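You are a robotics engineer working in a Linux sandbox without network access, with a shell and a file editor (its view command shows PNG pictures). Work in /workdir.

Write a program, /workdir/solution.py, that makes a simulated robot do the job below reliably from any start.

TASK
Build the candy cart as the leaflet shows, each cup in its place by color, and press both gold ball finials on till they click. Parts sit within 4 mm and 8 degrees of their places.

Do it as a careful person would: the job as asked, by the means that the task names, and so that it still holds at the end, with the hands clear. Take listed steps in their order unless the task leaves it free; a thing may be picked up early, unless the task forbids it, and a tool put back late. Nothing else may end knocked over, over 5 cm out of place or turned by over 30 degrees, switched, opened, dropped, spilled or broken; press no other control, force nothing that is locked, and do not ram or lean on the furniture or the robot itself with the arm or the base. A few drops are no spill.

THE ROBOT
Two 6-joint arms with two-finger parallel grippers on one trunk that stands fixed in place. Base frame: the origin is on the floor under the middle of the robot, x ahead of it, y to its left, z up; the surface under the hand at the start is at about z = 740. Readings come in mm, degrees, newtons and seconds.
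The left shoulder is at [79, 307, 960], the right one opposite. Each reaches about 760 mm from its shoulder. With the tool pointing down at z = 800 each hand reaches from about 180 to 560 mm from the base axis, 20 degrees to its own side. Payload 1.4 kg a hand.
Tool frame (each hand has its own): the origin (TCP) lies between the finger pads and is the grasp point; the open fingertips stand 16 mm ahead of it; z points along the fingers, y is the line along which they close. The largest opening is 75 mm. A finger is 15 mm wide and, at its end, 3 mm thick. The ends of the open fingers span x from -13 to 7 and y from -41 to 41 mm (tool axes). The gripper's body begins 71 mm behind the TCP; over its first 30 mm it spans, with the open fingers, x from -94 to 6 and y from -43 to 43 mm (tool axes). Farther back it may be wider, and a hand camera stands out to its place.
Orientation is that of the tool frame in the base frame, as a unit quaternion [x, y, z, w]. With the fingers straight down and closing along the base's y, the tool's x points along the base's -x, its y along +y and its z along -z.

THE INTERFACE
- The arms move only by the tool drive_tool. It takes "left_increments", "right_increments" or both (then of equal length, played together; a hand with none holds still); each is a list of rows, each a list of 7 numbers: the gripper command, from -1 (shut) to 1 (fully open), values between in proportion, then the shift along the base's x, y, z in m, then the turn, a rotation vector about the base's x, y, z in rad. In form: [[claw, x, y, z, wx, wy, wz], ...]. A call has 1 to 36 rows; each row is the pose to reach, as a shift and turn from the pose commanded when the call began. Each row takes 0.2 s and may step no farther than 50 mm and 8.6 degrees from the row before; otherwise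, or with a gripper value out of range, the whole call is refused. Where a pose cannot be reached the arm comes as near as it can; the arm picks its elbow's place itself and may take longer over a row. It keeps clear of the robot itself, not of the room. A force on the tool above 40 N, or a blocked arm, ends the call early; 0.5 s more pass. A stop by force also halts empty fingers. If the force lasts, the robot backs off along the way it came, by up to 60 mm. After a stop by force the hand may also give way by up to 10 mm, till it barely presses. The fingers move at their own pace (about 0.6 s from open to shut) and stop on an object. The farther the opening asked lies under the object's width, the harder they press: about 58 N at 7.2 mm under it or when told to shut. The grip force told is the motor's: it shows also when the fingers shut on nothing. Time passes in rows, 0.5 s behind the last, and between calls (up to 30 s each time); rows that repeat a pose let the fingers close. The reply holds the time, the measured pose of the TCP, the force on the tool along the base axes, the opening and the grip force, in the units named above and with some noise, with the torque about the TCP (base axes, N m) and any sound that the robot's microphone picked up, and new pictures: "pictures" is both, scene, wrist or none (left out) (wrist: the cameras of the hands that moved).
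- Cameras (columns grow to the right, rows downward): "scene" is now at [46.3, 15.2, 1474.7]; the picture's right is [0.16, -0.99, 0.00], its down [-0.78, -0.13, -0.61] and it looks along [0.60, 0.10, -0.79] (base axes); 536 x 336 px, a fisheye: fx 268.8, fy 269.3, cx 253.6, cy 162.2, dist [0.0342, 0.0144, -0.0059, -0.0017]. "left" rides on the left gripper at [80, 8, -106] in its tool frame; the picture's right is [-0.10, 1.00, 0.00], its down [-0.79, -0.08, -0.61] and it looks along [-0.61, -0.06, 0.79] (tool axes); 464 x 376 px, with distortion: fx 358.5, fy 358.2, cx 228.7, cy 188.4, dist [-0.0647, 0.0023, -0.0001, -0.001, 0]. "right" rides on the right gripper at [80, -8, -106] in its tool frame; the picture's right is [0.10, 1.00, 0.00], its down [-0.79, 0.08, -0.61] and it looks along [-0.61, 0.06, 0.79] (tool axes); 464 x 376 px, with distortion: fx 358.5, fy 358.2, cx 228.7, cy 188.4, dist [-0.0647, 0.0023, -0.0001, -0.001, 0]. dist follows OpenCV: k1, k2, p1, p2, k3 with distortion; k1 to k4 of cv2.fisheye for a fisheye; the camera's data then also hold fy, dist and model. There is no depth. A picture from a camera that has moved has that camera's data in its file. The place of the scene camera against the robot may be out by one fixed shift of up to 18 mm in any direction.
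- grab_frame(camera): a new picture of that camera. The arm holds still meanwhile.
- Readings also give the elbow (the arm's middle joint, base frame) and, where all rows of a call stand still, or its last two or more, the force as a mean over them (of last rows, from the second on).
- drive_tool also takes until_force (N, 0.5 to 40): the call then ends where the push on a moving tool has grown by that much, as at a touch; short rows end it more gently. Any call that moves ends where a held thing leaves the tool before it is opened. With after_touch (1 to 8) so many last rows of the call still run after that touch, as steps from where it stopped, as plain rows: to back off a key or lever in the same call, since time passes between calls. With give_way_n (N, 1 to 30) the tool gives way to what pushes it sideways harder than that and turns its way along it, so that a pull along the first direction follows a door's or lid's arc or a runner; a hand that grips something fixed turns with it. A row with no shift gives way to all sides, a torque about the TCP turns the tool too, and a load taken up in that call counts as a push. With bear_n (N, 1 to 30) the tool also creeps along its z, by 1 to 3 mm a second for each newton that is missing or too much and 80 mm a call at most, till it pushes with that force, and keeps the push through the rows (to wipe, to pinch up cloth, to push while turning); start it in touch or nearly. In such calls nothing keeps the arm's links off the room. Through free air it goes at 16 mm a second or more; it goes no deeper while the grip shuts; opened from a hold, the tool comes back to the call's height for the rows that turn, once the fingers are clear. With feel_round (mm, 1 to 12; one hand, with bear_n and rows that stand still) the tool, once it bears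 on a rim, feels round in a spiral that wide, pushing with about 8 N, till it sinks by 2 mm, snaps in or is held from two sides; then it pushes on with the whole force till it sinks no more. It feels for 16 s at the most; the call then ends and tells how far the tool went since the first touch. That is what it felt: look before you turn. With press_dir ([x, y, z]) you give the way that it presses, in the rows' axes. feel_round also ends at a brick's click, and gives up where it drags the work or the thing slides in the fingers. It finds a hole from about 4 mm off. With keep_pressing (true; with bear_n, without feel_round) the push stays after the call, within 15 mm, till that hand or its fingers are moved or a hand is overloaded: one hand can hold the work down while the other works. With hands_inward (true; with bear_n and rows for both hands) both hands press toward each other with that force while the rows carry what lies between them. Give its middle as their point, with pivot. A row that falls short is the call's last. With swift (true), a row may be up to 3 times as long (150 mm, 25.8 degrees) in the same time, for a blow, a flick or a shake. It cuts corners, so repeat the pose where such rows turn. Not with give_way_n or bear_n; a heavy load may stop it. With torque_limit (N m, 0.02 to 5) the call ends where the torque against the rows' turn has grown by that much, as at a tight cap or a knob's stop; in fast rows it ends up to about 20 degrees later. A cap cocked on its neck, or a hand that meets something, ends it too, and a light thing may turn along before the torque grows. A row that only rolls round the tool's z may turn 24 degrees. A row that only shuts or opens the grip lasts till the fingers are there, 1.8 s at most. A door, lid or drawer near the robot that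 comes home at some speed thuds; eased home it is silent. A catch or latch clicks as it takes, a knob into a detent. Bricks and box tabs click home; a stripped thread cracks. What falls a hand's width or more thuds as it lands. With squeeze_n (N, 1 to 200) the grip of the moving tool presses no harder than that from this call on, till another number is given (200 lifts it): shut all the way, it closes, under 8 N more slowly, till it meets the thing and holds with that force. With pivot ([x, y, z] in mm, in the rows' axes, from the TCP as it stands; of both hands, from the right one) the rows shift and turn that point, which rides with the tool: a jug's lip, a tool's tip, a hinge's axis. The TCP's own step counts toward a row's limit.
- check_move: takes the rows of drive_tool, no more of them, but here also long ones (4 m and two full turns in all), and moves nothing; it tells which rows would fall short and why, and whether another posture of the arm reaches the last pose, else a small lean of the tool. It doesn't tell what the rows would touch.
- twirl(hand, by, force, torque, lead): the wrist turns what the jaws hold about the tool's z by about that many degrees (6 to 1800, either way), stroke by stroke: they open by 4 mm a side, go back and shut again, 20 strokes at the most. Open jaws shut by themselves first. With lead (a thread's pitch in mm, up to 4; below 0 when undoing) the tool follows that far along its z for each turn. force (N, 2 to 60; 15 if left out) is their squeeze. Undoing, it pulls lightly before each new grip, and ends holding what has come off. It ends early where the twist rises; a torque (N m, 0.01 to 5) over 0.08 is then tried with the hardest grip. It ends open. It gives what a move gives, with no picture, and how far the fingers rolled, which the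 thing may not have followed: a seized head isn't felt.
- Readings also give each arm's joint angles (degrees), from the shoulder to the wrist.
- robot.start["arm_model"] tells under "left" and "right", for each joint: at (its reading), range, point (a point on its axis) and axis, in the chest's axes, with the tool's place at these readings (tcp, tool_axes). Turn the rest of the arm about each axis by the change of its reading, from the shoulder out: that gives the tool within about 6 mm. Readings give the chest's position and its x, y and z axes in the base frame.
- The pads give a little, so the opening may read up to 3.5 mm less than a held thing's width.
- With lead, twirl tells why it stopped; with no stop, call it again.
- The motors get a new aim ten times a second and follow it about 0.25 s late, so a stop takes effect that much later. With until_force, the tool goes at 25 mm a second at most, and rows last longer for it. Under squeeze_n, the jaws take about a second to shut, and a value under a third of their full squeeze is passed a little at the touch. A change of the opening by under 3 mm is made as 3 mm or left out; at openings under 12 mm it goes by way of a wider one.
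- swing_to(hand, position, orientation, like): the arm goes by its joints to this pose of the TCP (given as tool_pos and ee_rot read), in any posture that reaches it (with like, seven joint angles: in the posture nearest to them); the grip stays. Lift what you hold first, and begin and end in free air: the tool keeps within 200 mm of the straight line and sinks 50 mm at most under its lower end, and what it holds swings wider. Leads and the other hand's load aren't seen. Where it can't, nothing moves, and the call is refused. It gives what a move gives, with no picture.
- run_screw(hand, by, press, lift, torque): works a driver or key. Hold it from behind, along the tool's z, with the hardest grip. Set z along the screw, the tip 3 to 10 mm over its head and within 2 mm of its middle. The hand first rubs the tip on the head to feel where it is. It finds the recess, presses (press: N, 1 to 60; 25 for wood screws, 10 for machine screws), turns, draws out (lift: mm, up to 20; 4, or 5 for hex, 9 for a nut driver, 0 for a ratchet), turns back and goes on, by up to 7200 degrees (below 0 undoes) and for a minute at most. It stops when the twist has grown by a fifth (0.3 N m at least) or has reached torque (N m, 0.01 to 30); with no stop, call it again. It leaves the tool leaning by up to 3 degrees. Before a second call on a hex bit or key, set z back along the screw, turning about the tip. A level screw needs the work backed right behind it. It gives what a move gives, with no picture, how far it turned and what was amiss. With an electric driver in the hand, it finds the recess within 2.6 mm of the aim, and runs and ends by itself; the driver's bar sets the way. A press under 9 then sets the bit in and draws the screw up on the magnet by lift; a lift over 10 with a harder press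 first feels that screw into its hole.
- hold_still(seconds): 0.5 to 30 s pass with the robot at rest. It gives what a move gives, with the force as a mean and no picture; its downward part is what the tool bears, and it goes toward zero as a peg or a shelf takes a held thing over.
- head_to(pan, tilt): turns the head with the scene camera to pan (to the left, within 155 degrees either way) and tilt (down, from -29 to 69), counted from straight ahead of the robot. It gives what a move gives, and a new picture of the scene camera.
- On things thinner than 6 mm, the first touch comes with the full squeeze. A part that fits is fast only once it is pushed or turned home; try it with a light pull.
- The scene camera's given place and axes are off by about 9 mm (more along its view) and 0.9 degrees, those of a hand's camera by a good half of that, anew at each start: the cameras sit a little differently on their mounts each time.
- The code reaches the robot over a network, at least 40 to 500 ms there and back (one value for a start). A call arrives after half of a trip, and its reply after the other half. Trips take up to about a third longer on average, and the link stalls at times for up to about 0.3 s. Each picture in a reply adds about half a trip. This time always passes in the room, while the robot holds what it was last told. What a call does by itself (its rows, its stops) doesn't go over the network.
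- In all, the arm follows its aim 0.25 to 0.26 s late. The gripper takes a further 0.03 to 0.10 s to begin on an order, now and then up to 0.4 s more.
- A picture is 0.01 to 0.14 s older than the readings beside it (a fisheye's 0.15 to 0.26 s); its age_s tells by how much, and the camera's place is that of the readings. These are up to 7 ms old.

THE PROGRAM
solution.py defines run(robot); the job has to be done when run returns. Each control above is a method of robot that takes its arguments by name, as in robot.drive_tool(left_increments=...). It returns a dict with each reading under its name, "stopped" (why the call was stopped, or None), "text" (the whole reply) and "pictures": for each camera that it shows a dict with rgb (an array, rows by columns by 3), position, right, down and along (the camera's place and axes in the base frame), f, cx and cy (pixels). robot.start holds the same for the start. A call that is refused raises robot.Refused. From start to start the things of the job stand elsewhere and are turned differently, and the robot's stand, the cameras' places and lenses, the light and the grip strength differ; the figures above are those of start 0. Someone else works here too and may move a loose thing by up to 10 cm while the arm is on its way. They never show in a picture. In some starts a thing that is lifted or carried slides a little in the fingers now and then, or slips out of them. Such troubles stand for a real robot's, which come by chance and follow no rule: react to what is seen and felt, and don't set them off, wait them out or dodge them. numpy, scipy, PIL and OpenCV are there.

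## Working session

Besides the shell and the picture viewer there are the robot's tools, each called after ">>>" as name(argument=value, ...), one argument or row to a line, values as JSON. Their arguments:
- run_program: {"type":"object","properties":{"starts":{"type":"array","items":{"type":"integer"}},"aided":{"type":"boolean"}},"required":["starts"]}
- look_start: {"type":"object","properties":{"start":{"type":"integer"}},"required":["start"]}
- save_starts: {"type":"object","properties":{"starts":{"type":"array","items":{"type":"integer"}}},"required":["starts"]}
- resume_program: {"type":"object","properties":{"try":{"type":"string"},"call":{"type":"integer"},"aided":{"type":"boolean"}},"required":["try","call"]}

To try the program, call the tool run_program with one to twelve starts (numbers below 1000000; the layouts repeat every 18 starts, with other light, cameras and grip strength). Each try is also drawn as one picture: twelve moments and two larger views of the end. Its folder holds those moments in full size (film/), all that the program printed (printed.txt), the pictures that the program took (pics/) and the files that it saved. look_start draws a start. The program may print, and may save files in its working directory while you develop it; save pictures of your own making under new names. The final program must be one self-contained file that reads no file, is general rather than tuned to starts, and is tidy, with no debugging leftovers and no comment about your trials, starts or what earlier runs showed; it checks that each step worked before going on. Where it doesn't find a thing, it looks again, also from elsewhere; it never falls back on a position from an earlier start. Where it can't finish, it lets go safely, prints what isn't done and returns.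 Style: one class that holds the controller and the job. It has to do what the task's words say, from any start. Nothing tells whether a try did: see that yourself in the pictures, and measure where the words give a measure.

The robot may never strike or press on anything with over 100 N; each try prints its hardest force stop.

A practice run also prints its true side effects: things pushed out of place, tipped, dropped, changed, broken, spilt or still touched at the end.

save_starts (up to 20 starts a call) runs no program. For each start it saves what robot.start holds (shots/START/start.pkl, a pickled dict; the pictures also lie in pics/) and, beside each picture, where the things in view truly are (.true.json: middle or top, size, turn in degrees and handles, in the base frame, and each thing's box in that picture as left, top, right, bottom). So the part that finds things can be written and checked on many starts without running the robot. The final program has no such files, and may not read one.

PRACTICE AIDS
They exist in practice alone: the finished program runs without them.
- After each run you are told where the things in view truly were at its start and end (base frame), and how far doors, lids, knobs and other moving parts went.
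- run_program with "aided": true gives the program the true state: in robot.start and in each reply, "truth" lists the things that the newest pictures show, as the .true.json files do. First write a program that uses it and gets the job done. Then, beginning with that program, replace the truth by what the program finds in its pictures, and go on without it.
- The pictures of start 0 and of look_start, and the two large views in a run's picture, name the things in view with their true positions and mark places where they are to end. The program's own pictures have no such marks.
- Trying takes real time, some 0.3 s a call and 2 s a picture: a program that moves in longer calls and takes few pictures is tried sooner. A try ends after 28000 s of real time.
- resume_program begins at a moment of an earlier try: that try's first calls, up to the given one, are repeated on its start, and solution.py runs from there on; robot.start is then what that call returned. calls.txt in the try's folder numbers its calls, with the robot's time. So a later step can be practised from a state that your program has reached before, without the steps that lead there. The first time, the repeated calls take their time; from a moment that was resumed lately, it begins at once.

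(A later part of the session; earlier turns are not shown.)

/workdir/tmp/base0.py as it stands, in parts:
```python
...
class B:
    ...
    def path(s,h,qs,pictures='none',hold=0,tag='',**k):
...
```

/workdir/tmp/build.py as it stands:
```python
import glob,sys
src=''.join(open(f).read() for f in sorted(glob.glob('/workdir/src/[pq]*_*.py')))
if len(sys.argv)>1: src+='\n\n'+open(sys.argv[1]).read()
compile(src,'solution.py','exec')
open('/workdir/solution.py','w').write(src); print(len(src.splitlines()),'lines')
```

>>> resume_program(
  try="055_start133",
  call=978,
)

```text
start 133: the program ran to its end; ended at 2678 s after 143 calls; force stops 0; side effects: cart bar on the floor; picture: runs/056_start133/film.png
truly, at the start (base frame, mm): plywood cart deck middle [510.0, 89.0, 784.0], turned -86.0 degrees; pink cart wheel middle [345.0, 407.0, 791.0], turned -90.0 degrees; gold axle pin middle [452.0, -128.0, 754.0], turned -169.0 degrees; white scalloped rail middle [405.0, 355.0, 765.0], turned -90.0 degrees; white cart upright middle [530.0, 400.0, 817.0], turned -90.0 degrees; pink cart wheel middle [345.0, 303.0, 791.0], turned -90.0 degrees; gold axle pin middle [482.0, -110.0, 754.0], turned 104.0 degrees; white scalloped rail middle [465.0, 355.0, 765.0], turned -90.0 degrees; white cart upright middle [530.0, 310.0, 817.0], turned -90.0 degrees; teal candy cup middle [438.0, -204.0, 757.0], turned -152.0 degrees; orange candy cup middle [473.0, -351.0, 757.0], turned -58.0 degrees; purple candy cup middle [312.0, -11.0, 757.0], turned 85.0 degrees; striped canopy middle [606.0, -246.0, 759.0], turned -80.0 degrees; candy chalkboard middle [335.0, -187.0, 784.0], turned -90.0 degrees; cart handle middle [325.0, 120.0, 761.0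], turned 0.0 degrees; gold ball finial middle [290.0, -193.0, 751.0], turned -108.0 degrees
truly, at the end (base frame, mm): plywood cart deck middle [483.0, 7.0, 784.0], turned 149.0 degrees; pink cart wheel middle [468.0, 84.0, 786.0], turned 149.0 degrees; white scalloped rail middle [484.0, 52.0, 812.0], turned 149.0 degrees; white cart upright middle [545.0, -30.0, 864.0], turned 59.0 degrees; pink cart wheel middle [408.0, -14.0, 786.0], turned 149.0 degrees; white scalloped rail middle [444.0, -14.0, 812.0], turned 149.0 degrees; white cart upright middle [382.0, 68.0, 864.0], turned -121.0 degrees; striped canopy middle [463.0, 19.0, 920.0], turned -31.0 degrees; candy chalkboard middle [335.0, -187.0, 784.0], turned -90.0 degrees; gold ball finial middle [384.0, -17.0, 751.0], turned -146.0 degrees; gold ball finial middle [545.0, -30.0, 935.0], turned 82.0 degrees; white bearing disc middle [335.0, -645.0, 744.0], turned -90.0 degrees; white balloon collar middle [380.0, 745.0, 749.0], turned -90.0 degrees; rainbow wheel middle [490.0, -565.0, 754.0], turned -70.0 degrees
no arm can fit the ball 1 from where it was
no arm can fit the ball 1 from where it was
no arm can fit the ball 1 from where it was
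no arm can fit the ball 1 from where it was
no arm can fit the ball 1 from where it was
no arm can fit the ball 1 from where it was
Not fitted: ball 1, board
```

```bash
cd /workdir/tmp; cut -c1-220 ../runs/056_start133/dbg.txt | head -70
```

```text
[978] == step ball t=0
[981]  look s deck:0.65/60/0/0.5 rail 2:0.24/50/0/0.5
[992]   circle 3 []
[992] !! find ball 1 4 True [362.  -41.3 760.5] -> [372.4 -47.1 743.5] [-0.4  0.4  0.8]
[1003]   circle 3 []
[1003] !! at ball 1 None [367.9 -44.  751.4] x [-0.4  0.8 -0.5] y [0.8 0.6 0.3] z [ 0.5 -0.3 -0.8]
[1003] == step ball t=2276
[1006]  look r ball 1:0.74/48/0/0.5 stand:0.88/435/51/7.6 wheel 1:0.75/647/68/3.1 deck:0.48/130/20/1.2
[1007] !! TROUBLE no arm can fit the ball 1 from where it was
[1007] == step ball t=2305
[1010]  look s deck:0.75/51/0/0.5 rail 2:0.21/54/0/0.9
[1021]   circle 3 []
[1021] !! find ball 1 4 True [362.2 -41.  760.5] -> [385.3 -15.2 740. ] [-0. -0.  1.]
[1029]   circle 2 []
[1029] !! at ball 1 None [385.2 -15.7 750.6] x [ 0.7  0.5 -0.6] y [0.5 0.3 0.8] z [ 0.6 -0.8 -0.1]
[1029] !! TROUBLE no arm can fit the ball 1 from where it was
[1029] == step ball t=2373
[1032]  look s deck:0.72/55/0/0.5 rail 2:0.21/53/0/0.9
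[1043]   circle 3 []
[1043]   find ball 1 4 True [378.8  -6.8 751.3] -> [378.8  -6.8 751.3] [ 0.6 -0.8 -0.1]
[1051]   circle 2 []
[1051] !! at ball 1 None [384.9 -15.7 750.7] x [ 0.7  0.5 -0.5] y [0.4 0.2 0.9] z [ 0.6 -0.8 -0. ]
[1051] == step ball t=2446
[1051] !! TROUBLE no arm can fit the ball 1 from where it was
[1051] == step ball t=2446
[1054]  look s deck:0.75/50/0/0.9 rail 2:0.26/46/0/0.6
[1065]   circle 3 []
[1065]   find ball 1 4 True [378.5  -6.8 751.2] -> [378.5  -6.8 751.2] [ 0.6 -0.8 -0. ]
[1073]   circle 2 []
[1073] !! at ball 1 None [384.9 -15.8 750.7] x [ 0.7  0.5 -0.5] y [0.4 0.2 0.9] z [ 0.6 -0.8 -0.1]
[1073] == step ball t=2518
[1073] !! TROUBLE no arm can fit the ball 1 from where it was
[1073] == step ball t=2518
[1076]  look s deck:0.75/49/0/0.9 rail 2:0.26/47/0/0.4
[1087]   circle 3 []
[1087]   find ball 1 4 True [378.5  -6.9 751.2] -> [378.5  -6.9 751.2] [ 0.6 -0.8 -0.1]
[1095]   circle 2 []
[1095] !! at ball 1 None [384.8 -15.8 750.7] x [ 0.7  0.5 -0.4] y [0.4 0.2 0.9] z [ 0.6 -0.8 -0. ]
[1095] == step ball t=2591
[1095] !! TROUBLE no arm can fit the ball 1 from where it was
[1095] == step ball t=2591
[1098]  look s deck:0.73/52/0/0.7 rail 2:0.26/47/0/0.6
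[1109]   circle 3 []
[1109]   find ball 1 4 True [378.5  -6.9 751.2] -> [378.5  -6.9 751.2] [ 0.6 -0.8 -0. ]
[1117]   circle 2 []
[1117] !! at ball 1 None [384.8 -15.8 750.7] x [ 0.7  0.5 -0.4] y [0.4 0.2 0.9] z [ 0.6 -0.8 -0.1]
[1117] == step ball t=2664
[1117] !! TROUBLE no arm can fit the ball 1 from where it was
[1121] == end t=2678
[1121] ** real 489 cpu 135
```

View /workdir/runs/056_start133/film.png

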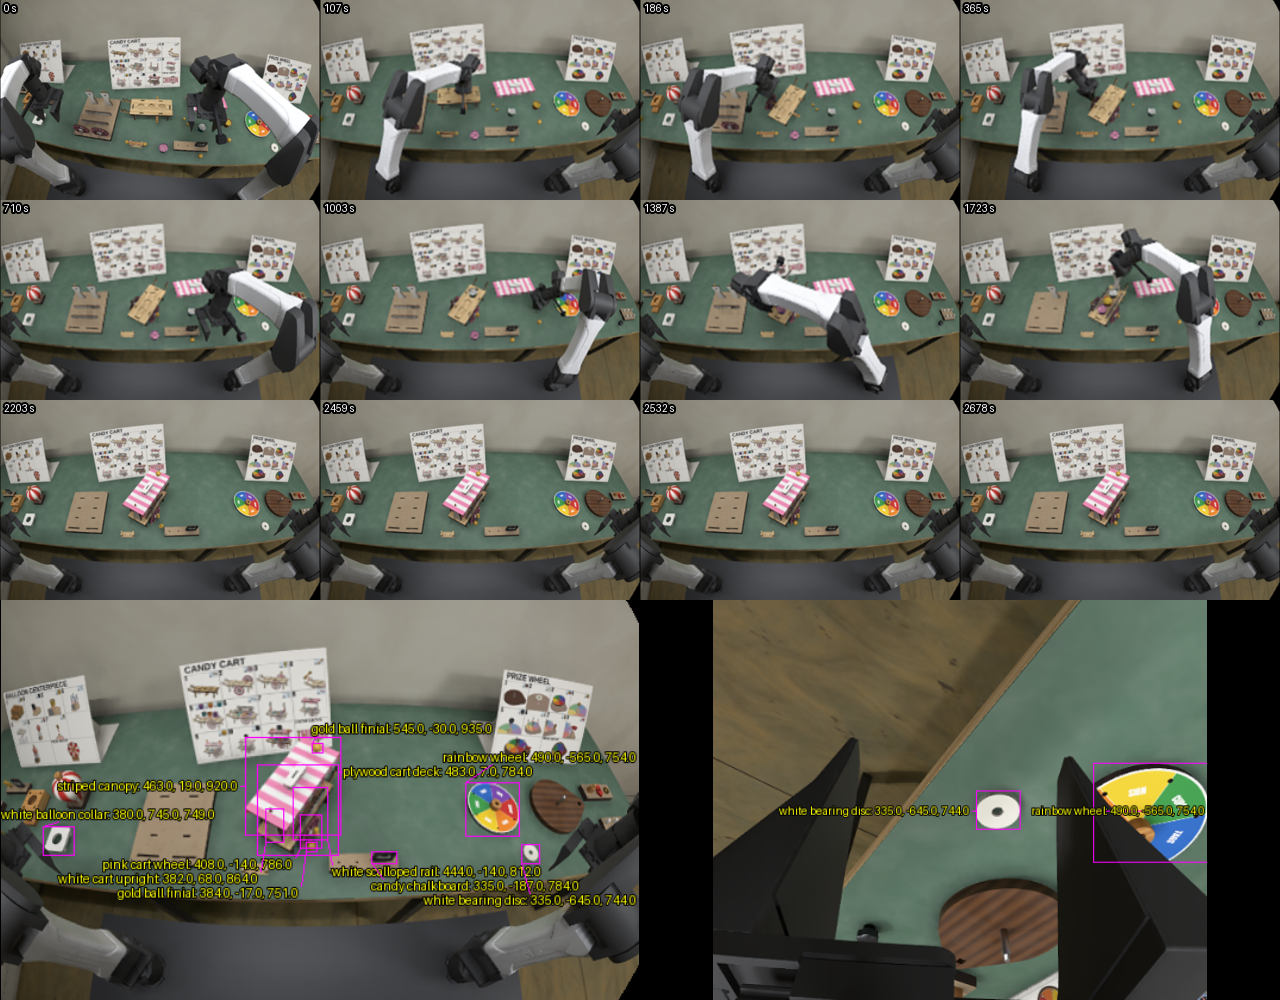

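```bash
cd /workdir/tmp; echo '{}' > cfg.json; python3 build.py; python3 tidy.py; cp ../solution.py final_057.py; rm -rf src_057; cp -r ../src src_057; md5sum ../solution.py; df -h /workdir | tail -1
```

```text
2315 lines
unused ['__init__']
attrs never read []
classes ['CartBuilder']
long []
io ['.load(hand)', '.load(hand):']
comments ['# A face is (outlines, colour): the first outline runs anticlockwise, the others are holes', "# A body is (mesh, frame), with the frame given in the camera's axes.", 'cup.mesh.patches[-1] = cup.mesh.patches[-2]  # the candy has no sharp edge against the wal', 'cup.mesh.colours[1:33] *= 2  # the wall stands out from what lies in the shade of the hand']
ed922fc18ab477001446c6b48f8569ad  ../solution.py
/dev/vda        252G   27G   55G  33% /
```

>>> run_program(
  starts=[134,135,136,137,138,139],
)

```text
start 134: the program ran to its end; ended at 1493 s after 781 calls; force stops 0; side effects: none; picture: runs/057_start134/film.png
truly, at the start (base frame, mm): plywood cart deck middle [557.0, 121.0, 784.0], turned 99.0 degrees; pink cart wheel middle [395.0, 407.0, 791.0], turned -90.0 degrees; gold axle pin middle [415.0, -162.0, 754.0], turned 53.0 degrees; white scalloped rail middle [455.0, 355.0, 765.0], turned -90.0 degrees; white cart upright middle [580.0, 400.0, 817.0], turned -90.0 degrees; pink cart wheel middle [395.0, 303.0, 791.0], turned -90.0 degrees; gold axle pin middle [354.0, -347.0, 754.0], turned 47.0 degrees; white scalloped rail middle [515.0, 355.0, 765.0], turned -90.0 degrees; white cart upright middle [580.0, 310.0, 817.0], turned -90.0 degrees; teal candy cup middle [450.0, -255.0, 757.0], turned -80.0 degrees; orange candy cup middle [465.0, -377.0, 757.0], turned 107.0 degrees; purple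 candy cup middle [552.0, -118.0, 757.0], turned -99.0 degrees; striped canopy middle [684.0, -286.0, 759.0], turned -33.0 degrees; candy chalkboard middle [385.0, -187.0, 784.0], turned -90.0 degrees; cart handle middle [375.0, 120.0, 761.0], turned 0.0 degrees; gold ball finial middle [476.0, -178.0, 751.0], turned -58.0 degrees
truly, at the end (base frame, mm): plywood cart deck middle [401.0, -21.0, 784.0], turned 1.0 degrees; pink cart wheel middle [455.0, -78.0, 786.0], turned -180.0 degrees; white scalloped rail middle [424.0, 18.0, 812.0], turned -179.0 degrees; white cart upright middle [329.0, -22.0, 864.0], turned -89.0 degrees; pink cart wheel middle [454.0, 37.0, 786.0], turned -179.0 degrees; white scalloped rail middle [425.0, -60.0, 812.0], turned -179.0 degrees; white cart upright middle [519.0, -20.0, 864.0], turned 91.0 degrees; teal candy cup middle [370.0, -21.0, 817.0], turned -33.0 degrees; orange candy cup middle [425.0, -21.0, 817.0], turned 120.0 degrees; purple candy cup middle [479.0, -20.0, 817.0], turned -156.0 degrees; striped canopy middle [424.0, -21.0, 920.0], turned 1.0 degrees; candy chalkboard middle [425.0, -21.0, 965.0], turned -179.0 degrees; cart handle middle [283.0, -22.0, 818.0], turned 1.0 degrees; gold ball finial middle [519.0, -20.0, 935.0], turned -59.0 degrees; gold ball finial middle [329.0, -22.0, 935.0], turned -141.0 degrees; white bearing disc middle [385.0, -645.0, 744.0], turned -90.0 degrees
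the left arm was held up
the left arm was held up
The cart is built.

start 135: the program ran to its end; ended at 1266 s after 777 calls; force stops 0; side effects: none; picture: runs/057_start135/film.png
truly, at the start (base frame, mm): plywood cart deck middle [596.0, 60.0, 784.0], turned -103.0 degrees; pink cart wheel middle [395.0, 357.0, 791.0], turned -90.0 degrees; gold axle pin middle [635.0, -118.0, 754.0], turned 130.0 degrees; white scalloped rail middle [455.0, 305.0, 765.0], turned -90.0 degrees; white cart upright middle [580.0, 350.0, 817.0], turned -90.0 degrees; pink cart wheel middle [395.0, 253.0, 791.0], turned -90.0 degrees; gold axle pin middle [519.0, -215.0, 754.0], turned 156.0 degrees; white scalloped rail middle [515.0, 305.0, 765.0], turned -90.0 degrees; white cart upright middle [580.0, 260.0, 817.0], turned -90.0 degrees; teal candy cup middle [472.0, -241.0, 757.0], turned -177.0 degrees; orange candy cup middle [484.0, -363.0, 757.0], turned 59.0 degrees; purple candy cup middle [444.0, -160.0, 757.0], turned -25.0 degrees; striped canopy middle [601.0, -275.0, 759.0], turned -90.0 degrees; candy chalkboard middle [385.0, -237.0, 784.0], turned -90.0 degrees; cart handle middle [375.0, 70.0, 761.0], turned 0.0 degrees; gold ball finial middle [407.0, -401.0, 751.0], turned 39.0 degrees
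truly, at the end (base frame, mm): plywood cart deck middle [531.0, -12.0, 784.0], turned 163.0 degrees; pink cart wheel middle [497.0, 58.0, 786.0], turned 163.0 degrees; white scalloped rail middle [521.0, 32.0, 812.0], turned 163.0 degrees; white cart upright middle [600.0, -33.0, 864.0], turned -107.0 degrees; pink cart wheel middle [463.0, -52.0, 786.0], turned 163.0 degrees; white scalloped rail middle [497.0, -43.0, 812.0], turned 163.0 degrees; white cart upright middle [418.0, 22.0, 864.0], turned -107.0 degrees; teal candy cup middle [560.0, -22.0, 817.0], turned 178.0 degrees; orange candy cup middle [510.0, 4.0, 822.0], turned 25.0 degrees; purple candy cup middle [457.0, 10.0, 817.0], turned -31.0 degrees; striped canopy middle [509.0, -6.0, 920.0], turned -17.0 degrees; candy chalkboard middle [385.0, -237.0, 784.0], turned -90.0 degrees; cart handle middle [643.0, -47.0, 818.0], turned -17.0 degrees; gold ball finial middle [600.0, -33.0, 935.0], turned 35.0 degrees; gold ball finial middle [418.0, 22.0, 935.0], turned -92.0 degrees; white bearing disc middle [385.0, -695.0, 744.0], turned -90.0 degrees
the left arm has no free way
the left arm has no free way
the left arm has no free way
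the left arm has no free way
the left arm has no free way
the left arm has no free way
the left arm has no free way
the left arm has no free way
the left arm has no free way
the left arm has no free way
Not fitted: board

start 136: the program ran to its end; ended at 5820 s after 2985 calls; force stops 3, the hardest at 40 N; side effects: wheel disc was pushed out of place; picture: runs/057_start136/film.png
truly, at the start (base frame, mm): plywood cart deck middle [518.0, 128.0, 784.0], turned -178.0 degrees; pink cart wheel middle [345.0, 407.0, 791.0], turned -90.0 degrees; gold axle pin middle [316.0, 0.0, 754.0], turned 72.0 degrees; white scalloped rail middle [405.0, 355.0, 765.0], turned -90.0 degrees; white cart upright middle [530.0, 400.0, 817.0], turned -90.0 degrees; pink cart wheel middle [345.0, 303.0, 791.0], turned -90.0 degrees; gold axle pin middle [522.0, 9.0, 754.0], turned -126.0 degrees; white scalloped rail middle [465.0, 355.0, 765.0], turned -90.0 degrees; white cart upright middle [530.0, 310.0, 817.0], turned -90.0 degrees; teal candy cup middle [410.0, -222.0, 757.0], turned -99.0 degrees; orange candy cup middle [540.0, -411.0, 757.0], turned -89.0 degrees; purple candy cup middle [413.0, -112.0, 757.0], turned -115.0 degrees; striped canopy middle [621.0, -252.0, 759.0], turned 11.0 degrees; candy chalkboard middle [335.0, -187.0, 784.0], turned -90.0 degrees; cart handle middle [325.0, 120.0, 761.0], turned 0.0 degrees; gold ball finial middle [426.0, -327.0, 751.0], turned -119.0 degrees
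truly, at the end (base frame, mm): plywood cart deck middle [442.0, 56.0, 784.0], turned -151.0 degrees; pink cart wheel middle [368.0, 81.0, 786.0], turned -151.0 degrees; white scalloped rail middle [403.0, 79.0, 812.0], turned -151.0 degrees; white cart upright middle [480.0, -165.0, 743.0], turned -119.0 degrees; pink cart wheel middle [423.0, -20.0, 786.0], turned -151.0 degrees; white scalloped rail middle [441.0, 11.0, 812.0], turned -151.0 degrees; white cart upright middle [339.0, -1.0, 864.0], turned -61.0 degrees; teal candy cup middle [467.0, 70.0, 821.0], turned -174.0 degrees; orange candy cup middle [422.0, 45.0, 817.0], turned -26.0 degrees; purple candy cup middle [375.0, 19.0, 817.0], turned -137.0 degrees; striped canopy middle [626.0, -114.0, 759.0], turned -86.0 degrees; candy chalkboard middle [335.0, -187.0, 784.0], turned -90.0 degrees; cart handle middle [545.0, 112.0, 818.0], turned 29.0 degrees; gold ball finial middle [742.0, -322.0, 752.0], turned -130.0 degrees; gold ball finial middle [510.0, -233.0, 752.0], turned 170.0 degrees; white bearing disc middle [335.0, -645.0, 744.0], turned -90.0 degrees
the ball 2 won't go in
the ball 2 won't go in
the fingers missed the ball 2
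the fingers missed the ball 2
the ball 2 won't go in
the ball 2 won't go in
the ball 2 won't go in
Not fitted: ball 2, board

start 137: the program ran to its end; ended at 1137 s after 677 calls; force stops 1, the hardest at 40 N; side effects: none; picture: runs/057_start137/film.png
truly, at the start (base frame, mm): plywood cart deck middle [461.0, 125.0, 784.0], turned 88.0 degrees; pink cart wheel middle [345.0, 407.0, 791.0], turned -90.0 degrees; gold axle pin middle [373.0, -303.0, 754.0], turned 91.0 degrees; white scalloped rail middle [405.0, 355.0, 765.0], turned -90.0 degrees; white cart upright middle [530.0, 400.0, 817.0], turned -90.0 degrees; pink cart wheel middle [345.0, 303.0, 791.0], turned -90.0 degrees; gold axle pin middle [404.0, -382.0, 754.0], turned -86.0 degrees; white scalloped rail middle [465.0, 355.0, 765.0], turned -90.0 degrees; white cart upright middle [530.0, 310.0, 817.0], turned -90.0 degrees; teal candy cup middle [500.0, -264.0, 757.0], turned 90.0 degrees; orange candy cup middle [418.0, -331.0, 757.0], turned -177.0 degrees; purple candy cup middle [387.0, -99.0, 757.0], turned -46.0 degrees; striped canopy middle [604.0, -258.0, 759.0], turned 83.0 degrees; candy chalkboard middle [335.0, -187.0, 784.0], turned -90.0 degrees; cart handle middle [325.0, 120.0, 761.0], turned 0.0 degrees; gold ball finial middle [391.0, -208.0, 751.0], turned 168.0 degrees
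truly, at the end (base frame, mm): plywood cart deck middle [384.0, 18.0, 784.0], turned 15.0 degrees; pink cart wheel middle [420.0, 87.0, 786.0], turned 15.0 degrees; white scalloped rail middle [416.0, -13.0, 812.0], turned -165.0 degrees; white cart upright middle [497.0, 49.0, 864.0], turned 105.0 degrees; pink cart wheel middle [450.0, -23.0, 786.0], turned -165.0 degrees; white scalloped rail middle [396.0, 62.0, 812.0], turned -165.0 degrees; white cart upright middle [314.0, -1.0, 864.0], turned -75.0 degrees; teal candy cup middle [353.0, 9.0, 817.0], turned 136.0 degrees; orange candy cup middle [406.0, 25.0, 817.0], turned 180.0 degrees; purple candy cup middle [458.0, 38.0, 817.0], turned -18.0 degrees; striped canopy middle [406.0, 24.0, 920.0], turned -165.0 degrees; candy chalkboard middle [406.0, 24.0, 965.0], turned -164.0 degrees; cart handle middle [269.0, -12.0, 818.0], turned 15.0 degrees; gold ball finial middle [498.0, 49.0, 935.0], turned 139.0 degrees; gold ball finial middle [314.0, -1.0, 935.0], turned -42.0 degrees; white bearing disc middle [335.0, -645.0, 744.0], turned -90.0 degrees
The cart is built.

start 138: the program ran to its end; ended at 992 s after 580 calls; force stops 0; side effects: none; picture: runs/057_start138/film.png
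truly, at the start (base frame, mm): plywood cart deck middle [538.0, -17.0, 784.0], turned 69.0 degrees; pink cart wheel middle [395.0, 307.0, 791.0], turned -90.0 degrees; gold axle pin middle [445.0, -233.0, 754.0], turned 140.0 degrees; white scalloped rail middle [455.0, 255.0, 765.0], turned -90.0 degrees; white cart upright middle [580.0, 300.0, 817.0], turned -90.0 degrees; pink cart wheel middle [395.0, 203.0, 791.0], turned -90.0 degrees; gold axle pin middle [330.0, -339.0, 754.0], turned -137.0 degrees; white scalloped rail middle [515.0, 255.0, 765.0], turned -90.0 degrees; white cart upright middle [580.0, 210.0, 817.0], turned -90.0 degrees; teal candy cup middle [453.0, -341.0, 757.0], turned 77.0 degrees; orange candy cup middle [516.0, -475.0, 757.0], turned -173.0 degrees; purple candy cup middle [371.0, -136.0, 757.0], turned -112.0 degrees; striped canopy middle [615.0, -337.0, 759.0], turned -89.0 degrees; candy chalkboard middle [385.0, -287.0, 784.0], turned -90.0 degrees; cart handle middle [375.0, 20.0, 761.0], turned 0.0 degrees; gold ball finial middle [394.0, -359.0, 751.0], turned 34.0 degrees
truly, at the end (base frame, mm): plywood cart deck middle [529.0, -45.0, 784.0], turned 166.0 degrees; pink cart wheel middle [464.0, -87.0, 786.0], turned -14.0 degrees; gold axle pin middle [495.0, 39.0, 794.0], turned 64.0 degrees; white scalloped rail middle [516.0, -2.0, 812.0], turned -14.0 degrees; white cart upright middle [415.0, -16.0, 864.0], turned -104.0 degrees; pink cart wheel middle [492.0, 23.0, 786.0], turned -15.0 degrees; white scalloped rail middle [497.0, -77.0, 812.0], turned -14.0 degrees; white cart upright middle [599.0, -62.0, 864.0], turned -104.0 degrees; teal candy cup middle [559.0, -53.0, 817.0], turned 126.0 degrees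; orange candy cup middle [508.0, -39.0, 817.0], turned -136.0 degrees; purple candy cup middle [454.0, -27.0, 817.0], turned 147.0 degrees; striped canopy middle [506.0, -39.0, 920.0], turned -14.0 degrees; candy chalkboard middle [507.0, -39.0, 965.0], turned 166.0 degrees; cart handle middle [643.0, -74.0, 818.0], turned -14.0 degrees; gold ball finial middle [599.0, -62.0, 935.0], turned 18.0 degrees; gold ball finial middle [414.0, -16.0, 935.0], turned 68.0 degrees
The cart is built.

start 139: the program ran to its end; ended at 1057 s after 577 calls; force stops 0; side effects: none; picture: runs/057_start139/film.png
truly, at the start (base frame, mm): plywood cart deck middle [455.0, 129.0, 784.0], turned -2.0 degrees; pink cart wheel middle [295.0, 407.0, 791.0], turned -90.0 degrees; white scalloped rail middle [355.0, 355.0, 765.0], turned -90.0 degrees; white cart upright middle [480.0, 400.0, 817.0], turned -90.0 degrees; pink cart wheel middle [295.0, 303.0, 791.0], turned -90.0 degrees; gold axle pin middle [538.0, -7.0, 754.0], turned 117.0 degrees; white scalloped rail middle [415.0, 355.0, 765.0], turned -90.0 degrees; white cart upright middle [480.0, 310.0, 817.0], turned -90.0 degrees; teal candy cup middle [348.0, -242.0, 757.0], turned 60.0 degrees; orange candy cup middle [310.0, -327.0, 757.0], turned 157.0 degrees; purple candy cup middle [469.0, -29.0, 757.0], turned 77.0 degrees; striped canopy middle [518.0, -316.0, 759.0], turned 85.0 degrees; candy chalkboard middle [285.0, -187.0, 784.0], turned -90.0 degrees; cart handle middle [275.0, 120.0, 761.0], turned 0.0 degrees; gold ball finial middle [346.0, -159.0, 751.0], turned -98.0 degrees; gold ball finial middle [262.0, -250.0, 751.0], turned -178.0 degrees
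truly, at the end (base frame, mm): plywood cart deck middle [452.0, 127.0, 784.0], turned -165.0 degrees; pink cart wheel middle [416.0, 57.0, 786.0], turned -165.0 degrees; white scalloped rail middle [440.0, 83.0, 812.0], turned -165.0 degrees; white cart upright middle [338.0, 96.0, 864.0], turned 105.0 degrees; pink cart wheel middle [386.0, 168.0, 786.0], turned 15.0 degrees; gold axle pin middle [383.0, 184.0, 794.0], turned 42.0 degrees; white scalloped rail middle [420.0, 158.0, 812.0], turned -165.0 degrees; white cart upright middle [522.0, 146.0, 864.0], turned -75.0 degrees; teal candy cup middle [483.0, 135.0, 817.0], turned 50.0 degrees; orange candy cup middle [431.0, 122.0, 817.0], turned -79.0 degrees; purple candy cup middle [378.0, 108.0, 817.0], turned 92.0 degrees; striped canopy middle [429.0, 121.0, 920.0], turned 15.0 degrees; candy chalkboard middle [429.0, 121.0, 965.0], turned 15.0 degrees; cart handle middle [566.0, 157.0, 818.0], turned 16.0 degrees; gold ball finial middle [522.0, 146.0, 935.0], turned -50.0 degrees; gold ball finial middle [338.0, 96.0, 935.0], turned 167.0 degrees
something near the pin 2 has moved
The cart is built.
```

View /workdir/runs/057_start135/film.png

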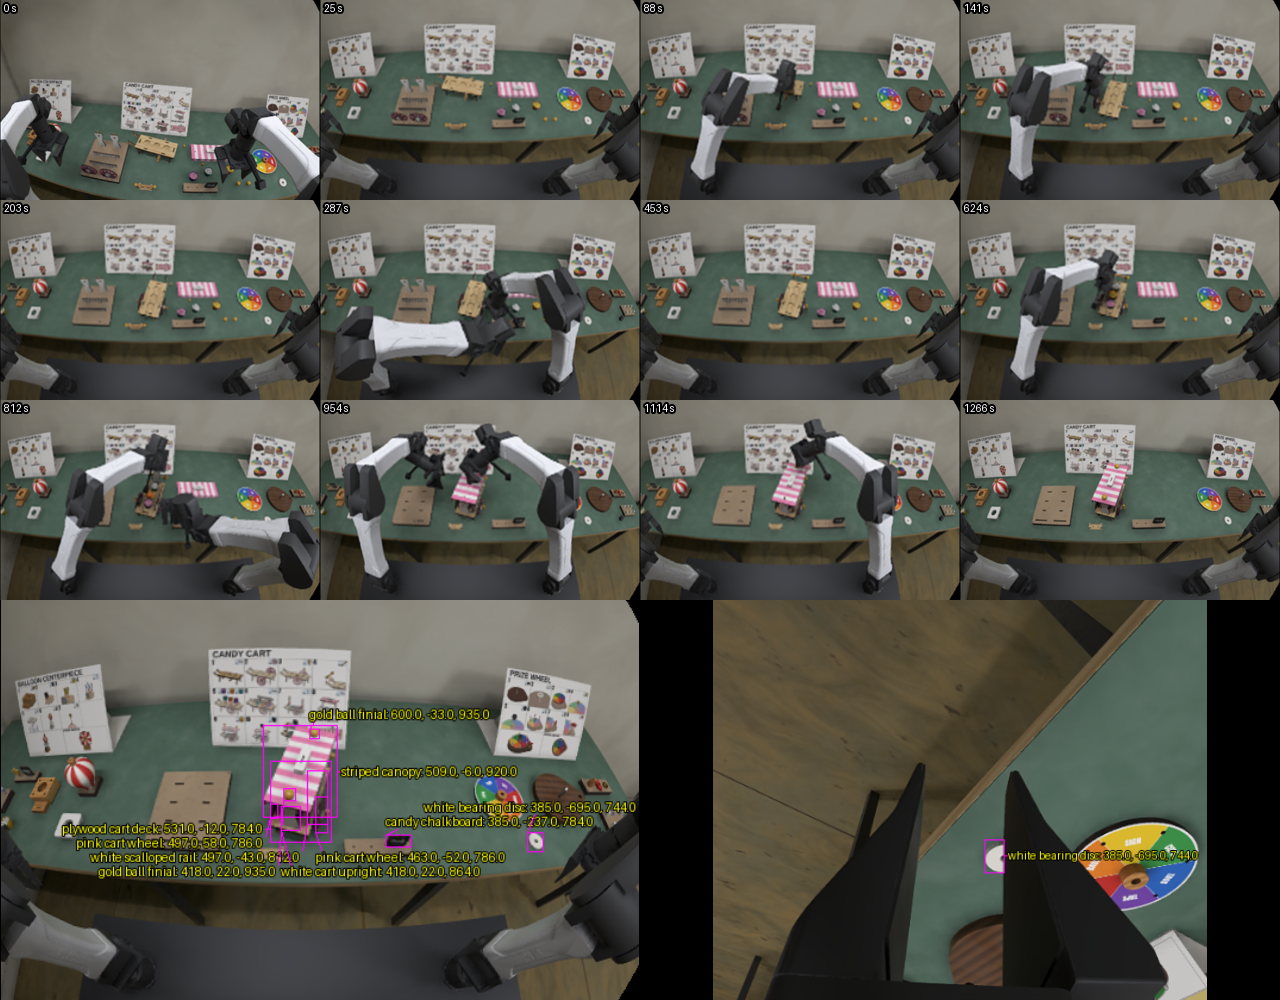

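View /workdir/runs/057_start136/film.png

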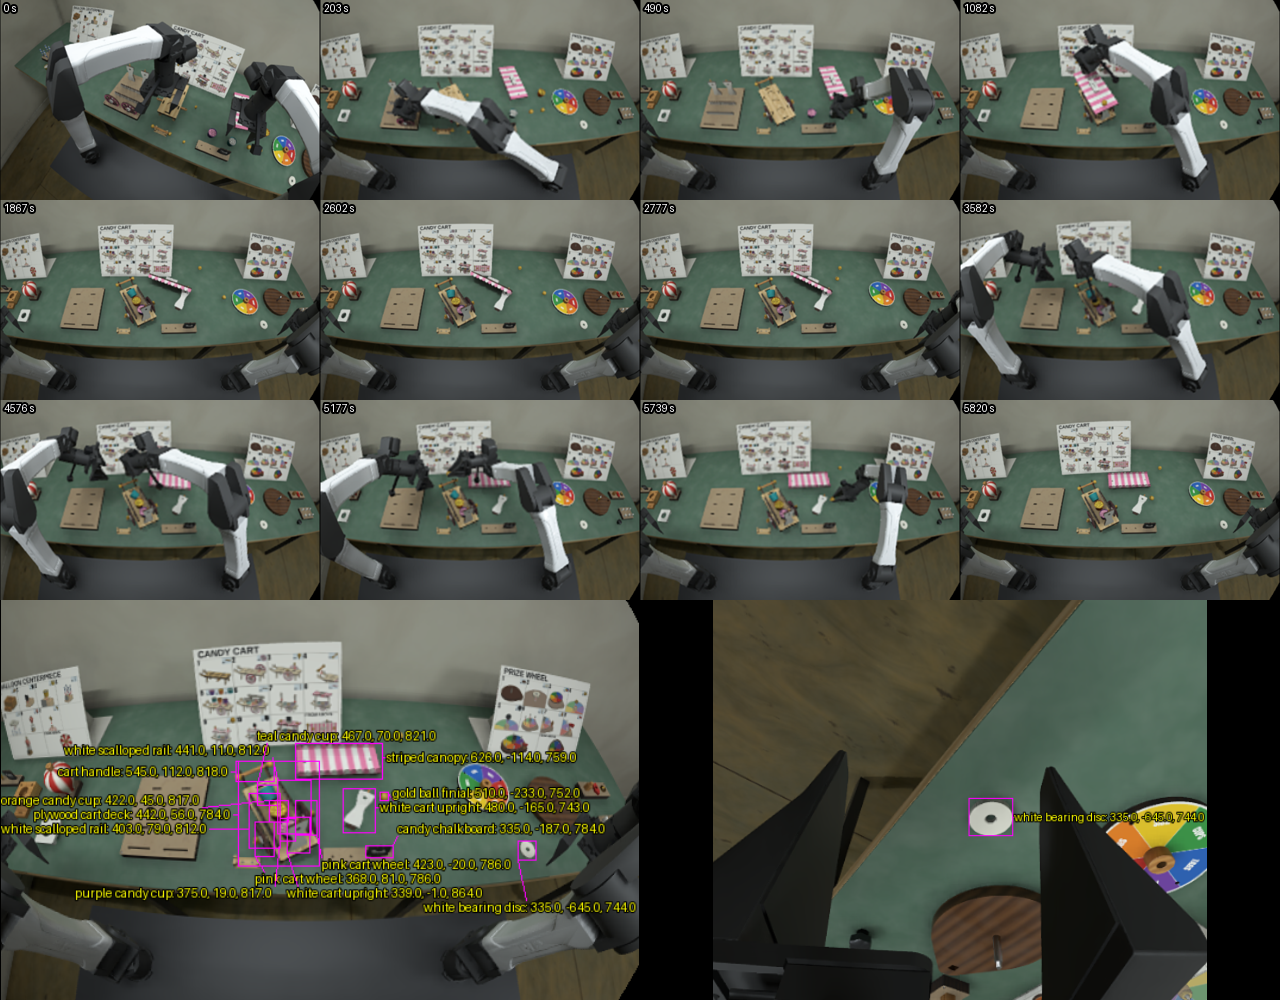

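```bash
cd /workdir/runs; ls 057_start135 057_start135/pics | head -30; head -5 057_start135/calls.txt | cut -c1-300; cat ../tmp/pics.py; cat ../tmp/dev.py | head -60; ls ../tmp | tail -120 | tr '\n' ' '
```

```text
057_start135:
calls.txt
film
film.png
pics
printed.txt
solution.py

057_start135/pics:
000_left.json
000_left.png
000_right.json
000_right.png
000_scene.json
000_scene.png
004_scene.json
004_scene.png
005_scene.json
005_scene.png
008_left.json
008_left.png
011_left.json
011_left.png
013_left.json
013_left.png
016_left.json
016_left.png
018_left.json
018_left.png
023_right.json
1 2.8 s drive_tool
2 6.0 s drive_tool
3 7.3 s head_to
4 7.3 s grab_frame
5 8.8 s drive_tool
"""pics.py RUNDIR n n n ... : contact sheet of saved pictures"""
import sys,glob,cv2,numpy as np
d=sys.argv[1]; ims=[]
for n in sys.argv[2:]:
    f=glob.glob(f'/workdir/runs/{d}/pics/{int(n):03d}_*.png')[0]; im=cv2.resize(cv2.imread(f),(464,376)); cv2.putText(im,n,(4,16),0,0.55,(0,255,255),2); ims.append(im)
while len(ims)%3: ims.append(ims[0]*0)
cv2.imwrite('/tmp/see.png',np.vstack([np.hstack(ims[i:i+3]) for i in range(0,len(ims),3)]))
import sys,pickle,glob,json,time,os
for _f in sorted(glob.glob('/workdir/src/p*_*.py')): exec(compile(open(_f).read(),_f,'exec'))
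open('/workdir/tmp/_cls.py','w').write(''.join(open(f).read() for f in sorted(glob.glob('/workdir/src/q*_*.py')))); exec(compile(open('/workdir/tmp/_cls.py').read(),'/workdir/tmp/_cls.py','exec'))
np.set_printoptions(precision=2,suppress=True,linewidth=170)
def load(run):
    return pickle.load(open(glob.glob(f'/workdir/runs/{run}*/log.pkl')[0],'rb'))
_c={}
def pics(run):
    if run not in _c:
        st,log=load(run); _c[run]=[r for r in log if r.get('pictures')]
    return _c[run]
def V(run,k,cam=None):
    r=pics(run)[k]; cam=cam or list(r['pictures'])[0]
    v=make_view(r['pictures'][cam]); v.reply=r; v.cam=cam
    if cam!='scene':
        v.tool=pose(r[cam+'_tool_pos'],Rotation.from_quat(r[cam+'_ee_rot']).as_matrix()); v.width=r[cam+'_width']
    return v
def grid(ims,out,cols):
    h=max(i.shape[0] for i in ims); w=max(i.shape[1] for i in ims)
    rows=(len(ims)+cols-1)//cols
    M=np.zeros((rows*h,cols*w,3),np.uint8)
    for k,i in enumerate(ims):
        M[k//cols*h:k//cols*h+i.shape[0],k%cols*w:k%cols*w+i.shape[1]]=i
    cv2.imwrite(out,M)
def bright(im,g=0.75):
    return (255*np.clip(im/np.percentile(im,99.7),0,1)**g).astype(np.uint8)
def rectify(v,frame,x0,x1,y0,y1,sc=4,step=10,cam=None):
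    """plane z=0 of frame (world)"""
    xs=np.arange(x0,x1,1/sc); ys=np.arange(y1,y0,-1/sc)
    P=np.stack([*np.meshgrid(xs,ys),np.zeros((len(ys),len(xs)))],-1)
    uv=project(v,carry((inv(v.frame)@frame) if cam is None else cam@frame,P)).astype(np.float32)
    im=np.ascontiguousarray(bright(cv2.remap(v.image,uv,None,cv2.INTER_CUBIC))[...,::-1])
    for x in range(int(np.ceil(x0/step))*step,int(x1),step):
        for y in range(int(np.ceil(y0/step))*step,int(y1),step):
            c=(int((x-x0)*sc),int((y1-y)*sc)); cv2.circle(im,c,1,(255,0,0) if x and y else (0,0,255),-1)
        if x%(2*step)==0: cv2.putText(im,str(x),(int((x-x0)*sc)-10,12),0,0.4,(0,255,255),1)
    for y in range(int(np.ceil(y0/step))*step,int(y1),step):
        if y%(2*step)==0: cv2.putText(im,str(y),(0,int((y1-y)*sc)+4),0,0.4,(0,255,255),1)
    return im
def overlay(v,bodies,behind=None,sc=2,crop=None,flip=True,text='',spacing=3):
    e=visible_edges(v,bodies,render(v,bodies,behind),spacing)
    im=np.ascontiguousarray(cv2.resize(bright(v.image),None,fx=sc,fy=sc,interpolation=cv2.INTER_CUBIC)[...,::-1])
    uv=project(v,e.spots)
    if len(uv):
        pl,stg=edge_peaks(v,e,3); hit=(stg*np.exp(-0.5*pl**2)).max(1)
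        for p,h in zip(uv,hit):
            cv2.circle(im,tuple(np.round(((p+0.5)*sc-0.5)*16).astype(int)),12,(255,255,0) if h>0.35 else (0,0,255),-1,cv2.LINE_AA,4)
        if crop is not None:
            lo=np.maximum(uv.min(0)-crop,0)*sc; hi=(uv.max(0)+crop)*sc
            im=im[int(lo[1]):int(hi[1]),int(lo[0]):int(hi[0])]
    if flip and getattr(v,'cam','')!='scene': im=im[::-1,::-1]
    im=np.ascontiguousarray(im)
    cv2.putText(im,text,(3,14),0,0.5,(0,255,255),1)
    return im
def darkmask(v,thr=0.30):
    """hide fingers: big dark component touching the bottom"""
    g=cv2.GaussianBlur(v.image,(0,0),1.5); lum=g.mean(2); sat=(g.max(2)-g.min(2))
    m=((lum<thr*np.percentile(lum,90)+12)&(sat<0.2*lum+4)).astype(np.uint8)
    m=cv2.morphologyEx(m,cv2.MORPH_OPEN,np.ones((7,7))); m[-50:]=1; m[:120]=0
    n,l=cv2.connectedComponents(m); m=(l==l[-1,200]).astype(np.uint8)
e28.py e29.py e3.py e30.py e31.py e32.py e33.py e34.py e35.py e36.py e4.py e40.py e41.py e5.py e6.py e7.py e8.py e9.py ed.py end.py ex_ball.py ex_ball2.py f2.py f3.py f4.py fall.py final_049.py final_057.py fine1.py inhand.py kin.py lag.py layouts.py lib.py lost.py m_ball.py m_deck.py m_deck2.py m_finger.py m_finger2.py m_more.py m_more2.py m_parts.py mock.py mont.py mv.py mv2.py nf.py o1.txt o2.txt pb.py pb2.py pics.py pinfit.py plan.py raw.py rep.py replay.py see.py seeks.py show.py src_035 src_037 src_045 src_048 src_049 src_055 src_057 st.py stiff.py surv.py t.py t2.py tb3.py tball.py tball2.py tidy.py tneg.py top.py tpin.py tplan.py tplan2.py trap.py trials.py vp.py vp2.py vp3.py w0.pkl w1.pkl w10.pkl w11.pkl w12.pkl w13.pkl w14.pkl w15.pkl w16.pkl w17.pkl w2.pkl w2.py w3.pkl w3.py w4.pkl w5.pkl w6.pkl w7.pkl w8.pkl w9.pkl why.py wv.py x_bench.py x_both.py x_dev.py x_mast.py x_press.py x_rep.py x_survey.py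 x_tmp.py x_try.py z.py zoom.py 
```

```bash
cd /workdir/runs; awk '$2>1000 && $2<1330' 057_start136/calls.txt | awk '{printf "%s:%s%s ", $1,int($2),substr($4,1,1)}'; echo; ls 057_start136/pics | grep png | sed 's/.png//' | sort -n | tr '\n' ' ' | cut -c1-3500; cat 057_start136/pics/004_scene.json | cut -c1-600
```

```text
581:1000d 582:1002d 583:1004d 584:1005d 585:1007d 586:1009d 587:1009g 588:1012d 589:1017d 590:1017g 591:1019d 592:1020d 593:1020g 594:1022d 595:1023d 596:1026d 597:1028d 598:1028g 599:1034d 600:1034g 601:1036d 602:1036g 603:1038d 604:1039d 605:1040d 606:1041d 607:1042d 608:1043d 609:1045d 610:1048d 611:1049d 612:1051d 613:1053d 614:1053g 615:1055d 616:1056d 617:1057d 618:1058d 619:1059d 620:1067d 621:1068d 622:1069d 623:1070g 624:1073d 625:1075d 626:1078d 627:1082d 628:1086d 629:1089d 630:1093d 631:1097d 632:1101d 633:1104d 634:1105d 635:1107d 636:1109d 637:1114d 638:1114g 639:1115g 640:1117d 641:1117g 642:1118g 643:1119d 644:1120d 645:1121d 646:1122d 647:1124d 648:1125d 649:1126d 650:1133d 651:1135d 652:1135g 653:1136g 654:1138d 655:1138g 656:1139g 657:1140g 658:1141g 659:1144d 660:1146d 661:1149d 662:1151d 663:1155d 664:1159d 665:1163d 666:1167d 667:1170d 668:1171d 669:1173d 670:1175d 671:1175g 672:1176g 673:1178d 674:1179d 675:1180d 676:1181d 677:1182d 678:1183d 679:1185d 680:1192d 681:1195d 682:1195g 683:1197g 684:1199d 685:1200g 686:1202g 687:1202g 688:1203g 689:1206d 690:1209d 691:1211d 692:1214d 693:1217d 694:1221d 695:1225d 696:1229d 697:1233d 698:1237d 699:1240d 700:1241d 701:1244d 702:1245d 703:1246g 704:1247g 705:1248d 706:1249d 707:1250d 708:1252d 709:1253d 710:1254d 711:1255d 712:1262d 713:1264d 714:1264g 715:1266g 716:1268d 717:1268g 718:1270g 719:1271g 720:1272g 721:1275d 722:1278d 723:1280d 724:1283d 725:1285d 726:1289d 727:1293d 728:1297d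 729:1301d 730:1305d 731:1307d 732:1309d 733:1312d 734:1313d 735:1313g 736:1314g 737:1316d 738:1317d 739:1319d 740:1320d 741:1321d 742:1322d 743:1323d 744:1323g 745:1324g 746:1326d 747:1327d 748:1328d 749:1329d 
000_left 000_right 000_scene 004_scene 005_scene 008_left 011_left 013_left 016_left 018_left 023_right 026_right 028_right 031_right 033_right 036_right 042_left 044_left 053_left 055_left 061_left 065_left 069_left 078_left 081_left 083_left 085_left 087_left 090_left 093_left 098_left 100_left 103_left 104_left 108_left 113_right 119_right 127_right 129_right 131_right 139_right 141_right 144_right 145_right 149_right 154_left 157_left 162_left 164_left 166_left 173_left 181_left 193_left 194_right 196_left 197_right 203_left 204_right 206_left 207_right 208_left 209_right 213_left 214_right 219_right 228_right 235_right 237_right 239_right 248_right 259_right 264_right 268_left 269_scene 271_left 278_left 280_left 282_left 295_left 300_left 304_right 306_right 311_right 313_right 314_scene 316_right 318_right 324_right 334_right 338_right 341_right 342_scene 347_right 356_right 358_right 360_right 365_right 369_right 372_right 374_right 381_right 384_right 386_right 388_right 394_right 398_right 402_left 405_left 412_left 414_left 416_left 428_left 432_left 435_left 437_left 442_left 444_left 446_left 463_left 467_left 471_left 477_left 483_left 485_left 487_left 496_left 506_left 510_left 513_left 517_left 523_left 526_left 528_left 534_left 542_left 546_left 550_right 553_right 558_right 560_right 563_right 564_left 566_right 567_left 573_right 574_left 577_right 578_left 583_right 584_left 586_right 587_left 589_right 590_left 591_right 592_left 596_right 597_left 601_right 605_right 612_right 615_right 617_right 625_right 636_right 639_right 642_right 648_right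 650_right 652_right 664_right 673_right 689_right 690_left 692_right 693_left 703_right 704_left 706_right 707_left 709_right 710_left 723_right 724_left 734_right 735_left 738_right 739_left 740_right 741_left 756_right 757_left 768_right 769_left 771_right 772_left 773_right 774_left 789_right 790_left 798_right 799_left 809_right 810_left 812_right 813_left 814_right 815_left 832_right 833_left 835_right 836_left 845_right 846_left 856_right 857_left 859_right 860_left 861_right 862_left 876_right 877_left 888_right 889_left 891_right 892_left 893_right 894_left 909_right 910_left 918_right 919_left 930_right 931_left 933_right 934_left 935_right 936_left 952_right 953_left 955_right 956_left 966_right 967_left 969_right 970_left 971_right 972_left 986_right 987_left 997_right 998_left 1000_right 1001_left 1002_right 1003_left 1018_right 1019_left 1027_right 1028_left 1038_right 1039_left 1041_right 1042_left 1043_right 1044_left 1062_right 1067_right 1070_scene 1071_scene 1074_right 1076_right 1078_right 1084_right 1086_right 1088_right 1094_right 1103_right 1114_right 1116_right 1119_right 1127_right 1138_right 1146_right 1157_right 1161_right 1162_left 1164_right 1165_left 1173_right 1174_left 1185_right 1186_left 1188_right 1189_left 1190_right 1191_left 1194_right 1195_left 1203_right 1204_left 1214_right 1215_left 1217_right 1218_left 1219_right 1220_left 1223_right 1224_left 1232_right 1233_left 1243_right 1244_left 1246_right 1247_left 1248_right 1249_left 1253_right 1254_left 1262_right 1263_left 1272_right 1273_left 1277_right 1278_left 1280_right 1281_left 1289_right 1290_left 1300_right 1301_left 1303_right 1304_left 1305_right 1306_left 1309_right 1310_left 1318_right 1319_left 1330_right 1331_left 1333_right 1334_left 1335_right 1336_left 1339_right 1340_left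 1348_right 1349_left 1354_right 1355_left 1357_right 1358_left 1362_right 1363_left 1365_right 13
{"position": [43.9, -0.0, 1470.5], "right": [-0.0006, -1.0, 0.0], "down": [-0.8186, 0.0005, -0.5744], "along": [0.5744, -0.0003, -0.8186], "f": 268.8, "cx": 253.6, "cy": 162.2, "fy": 269.3, "dist": [0.0342, 0.0144, -0.0059, -0.0017], "model": "fisheye", "age_s": 0.232}
```

```bash
cd /workdir/tmp; cat > pm.py <<'EOF'
"""pm.py RUNDIR t0 t1 [step] : contact sheet of pictures by robot time"""
import sys,glob,cv2,numpy as np,json,os
d='/workdir/runs/'+sys.argv[1]; t0,t1=map(float,sys.argv[2:4]); step=int(sys.argv[4]) if len(sys.argv)>4 else 1
calls=[l.split() for l in open(d+'/calls.txt')]; g=[(int(c[0]),float(c[1])) for c in calls if c[3] in('grab_frame','head_to')]
fs=sorted((f for f in glob.glob(d+'/pics/*.png') if not os.path.basename(f).startswith('000')),key=lambda f:int(os.path.basename(f).split('_')[0]))
print(len(g),len(fs))
sel=[(c,t,f) for (c,t),f in zip(g,fs) if t0<=t<=t1][::step]
ims=[]
W,H=(310,251) if len(sel)>9 else (464,376); cols=5 if len(sel)>9 else 3
for c,t,f in sel[:25]:
    im=cv2.imread(f); im=im if 'scene' in f else np.ascontiguousarray(im[::-1,::-1]); im=cv2.resize(im,(W,H),interpolation=cv2.INTER_AREA); cv2.putText(im,f'{os.path.basename(f)[:-4]} c{c} t{t:.0f}',(4,14),0,0.45,(0,255,255),1); ims.append(im)
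while len(ims)%cols: ims.append(ims[0]*0)
cv2.imwrite('/tmp/see.png',np.vstack([np.hstack(ims[i:i+cols]) for i in range(0,len(ims),cols)]))
EOF
python3 pm.py 057_start136 985 1200
```

```text
774 774
```

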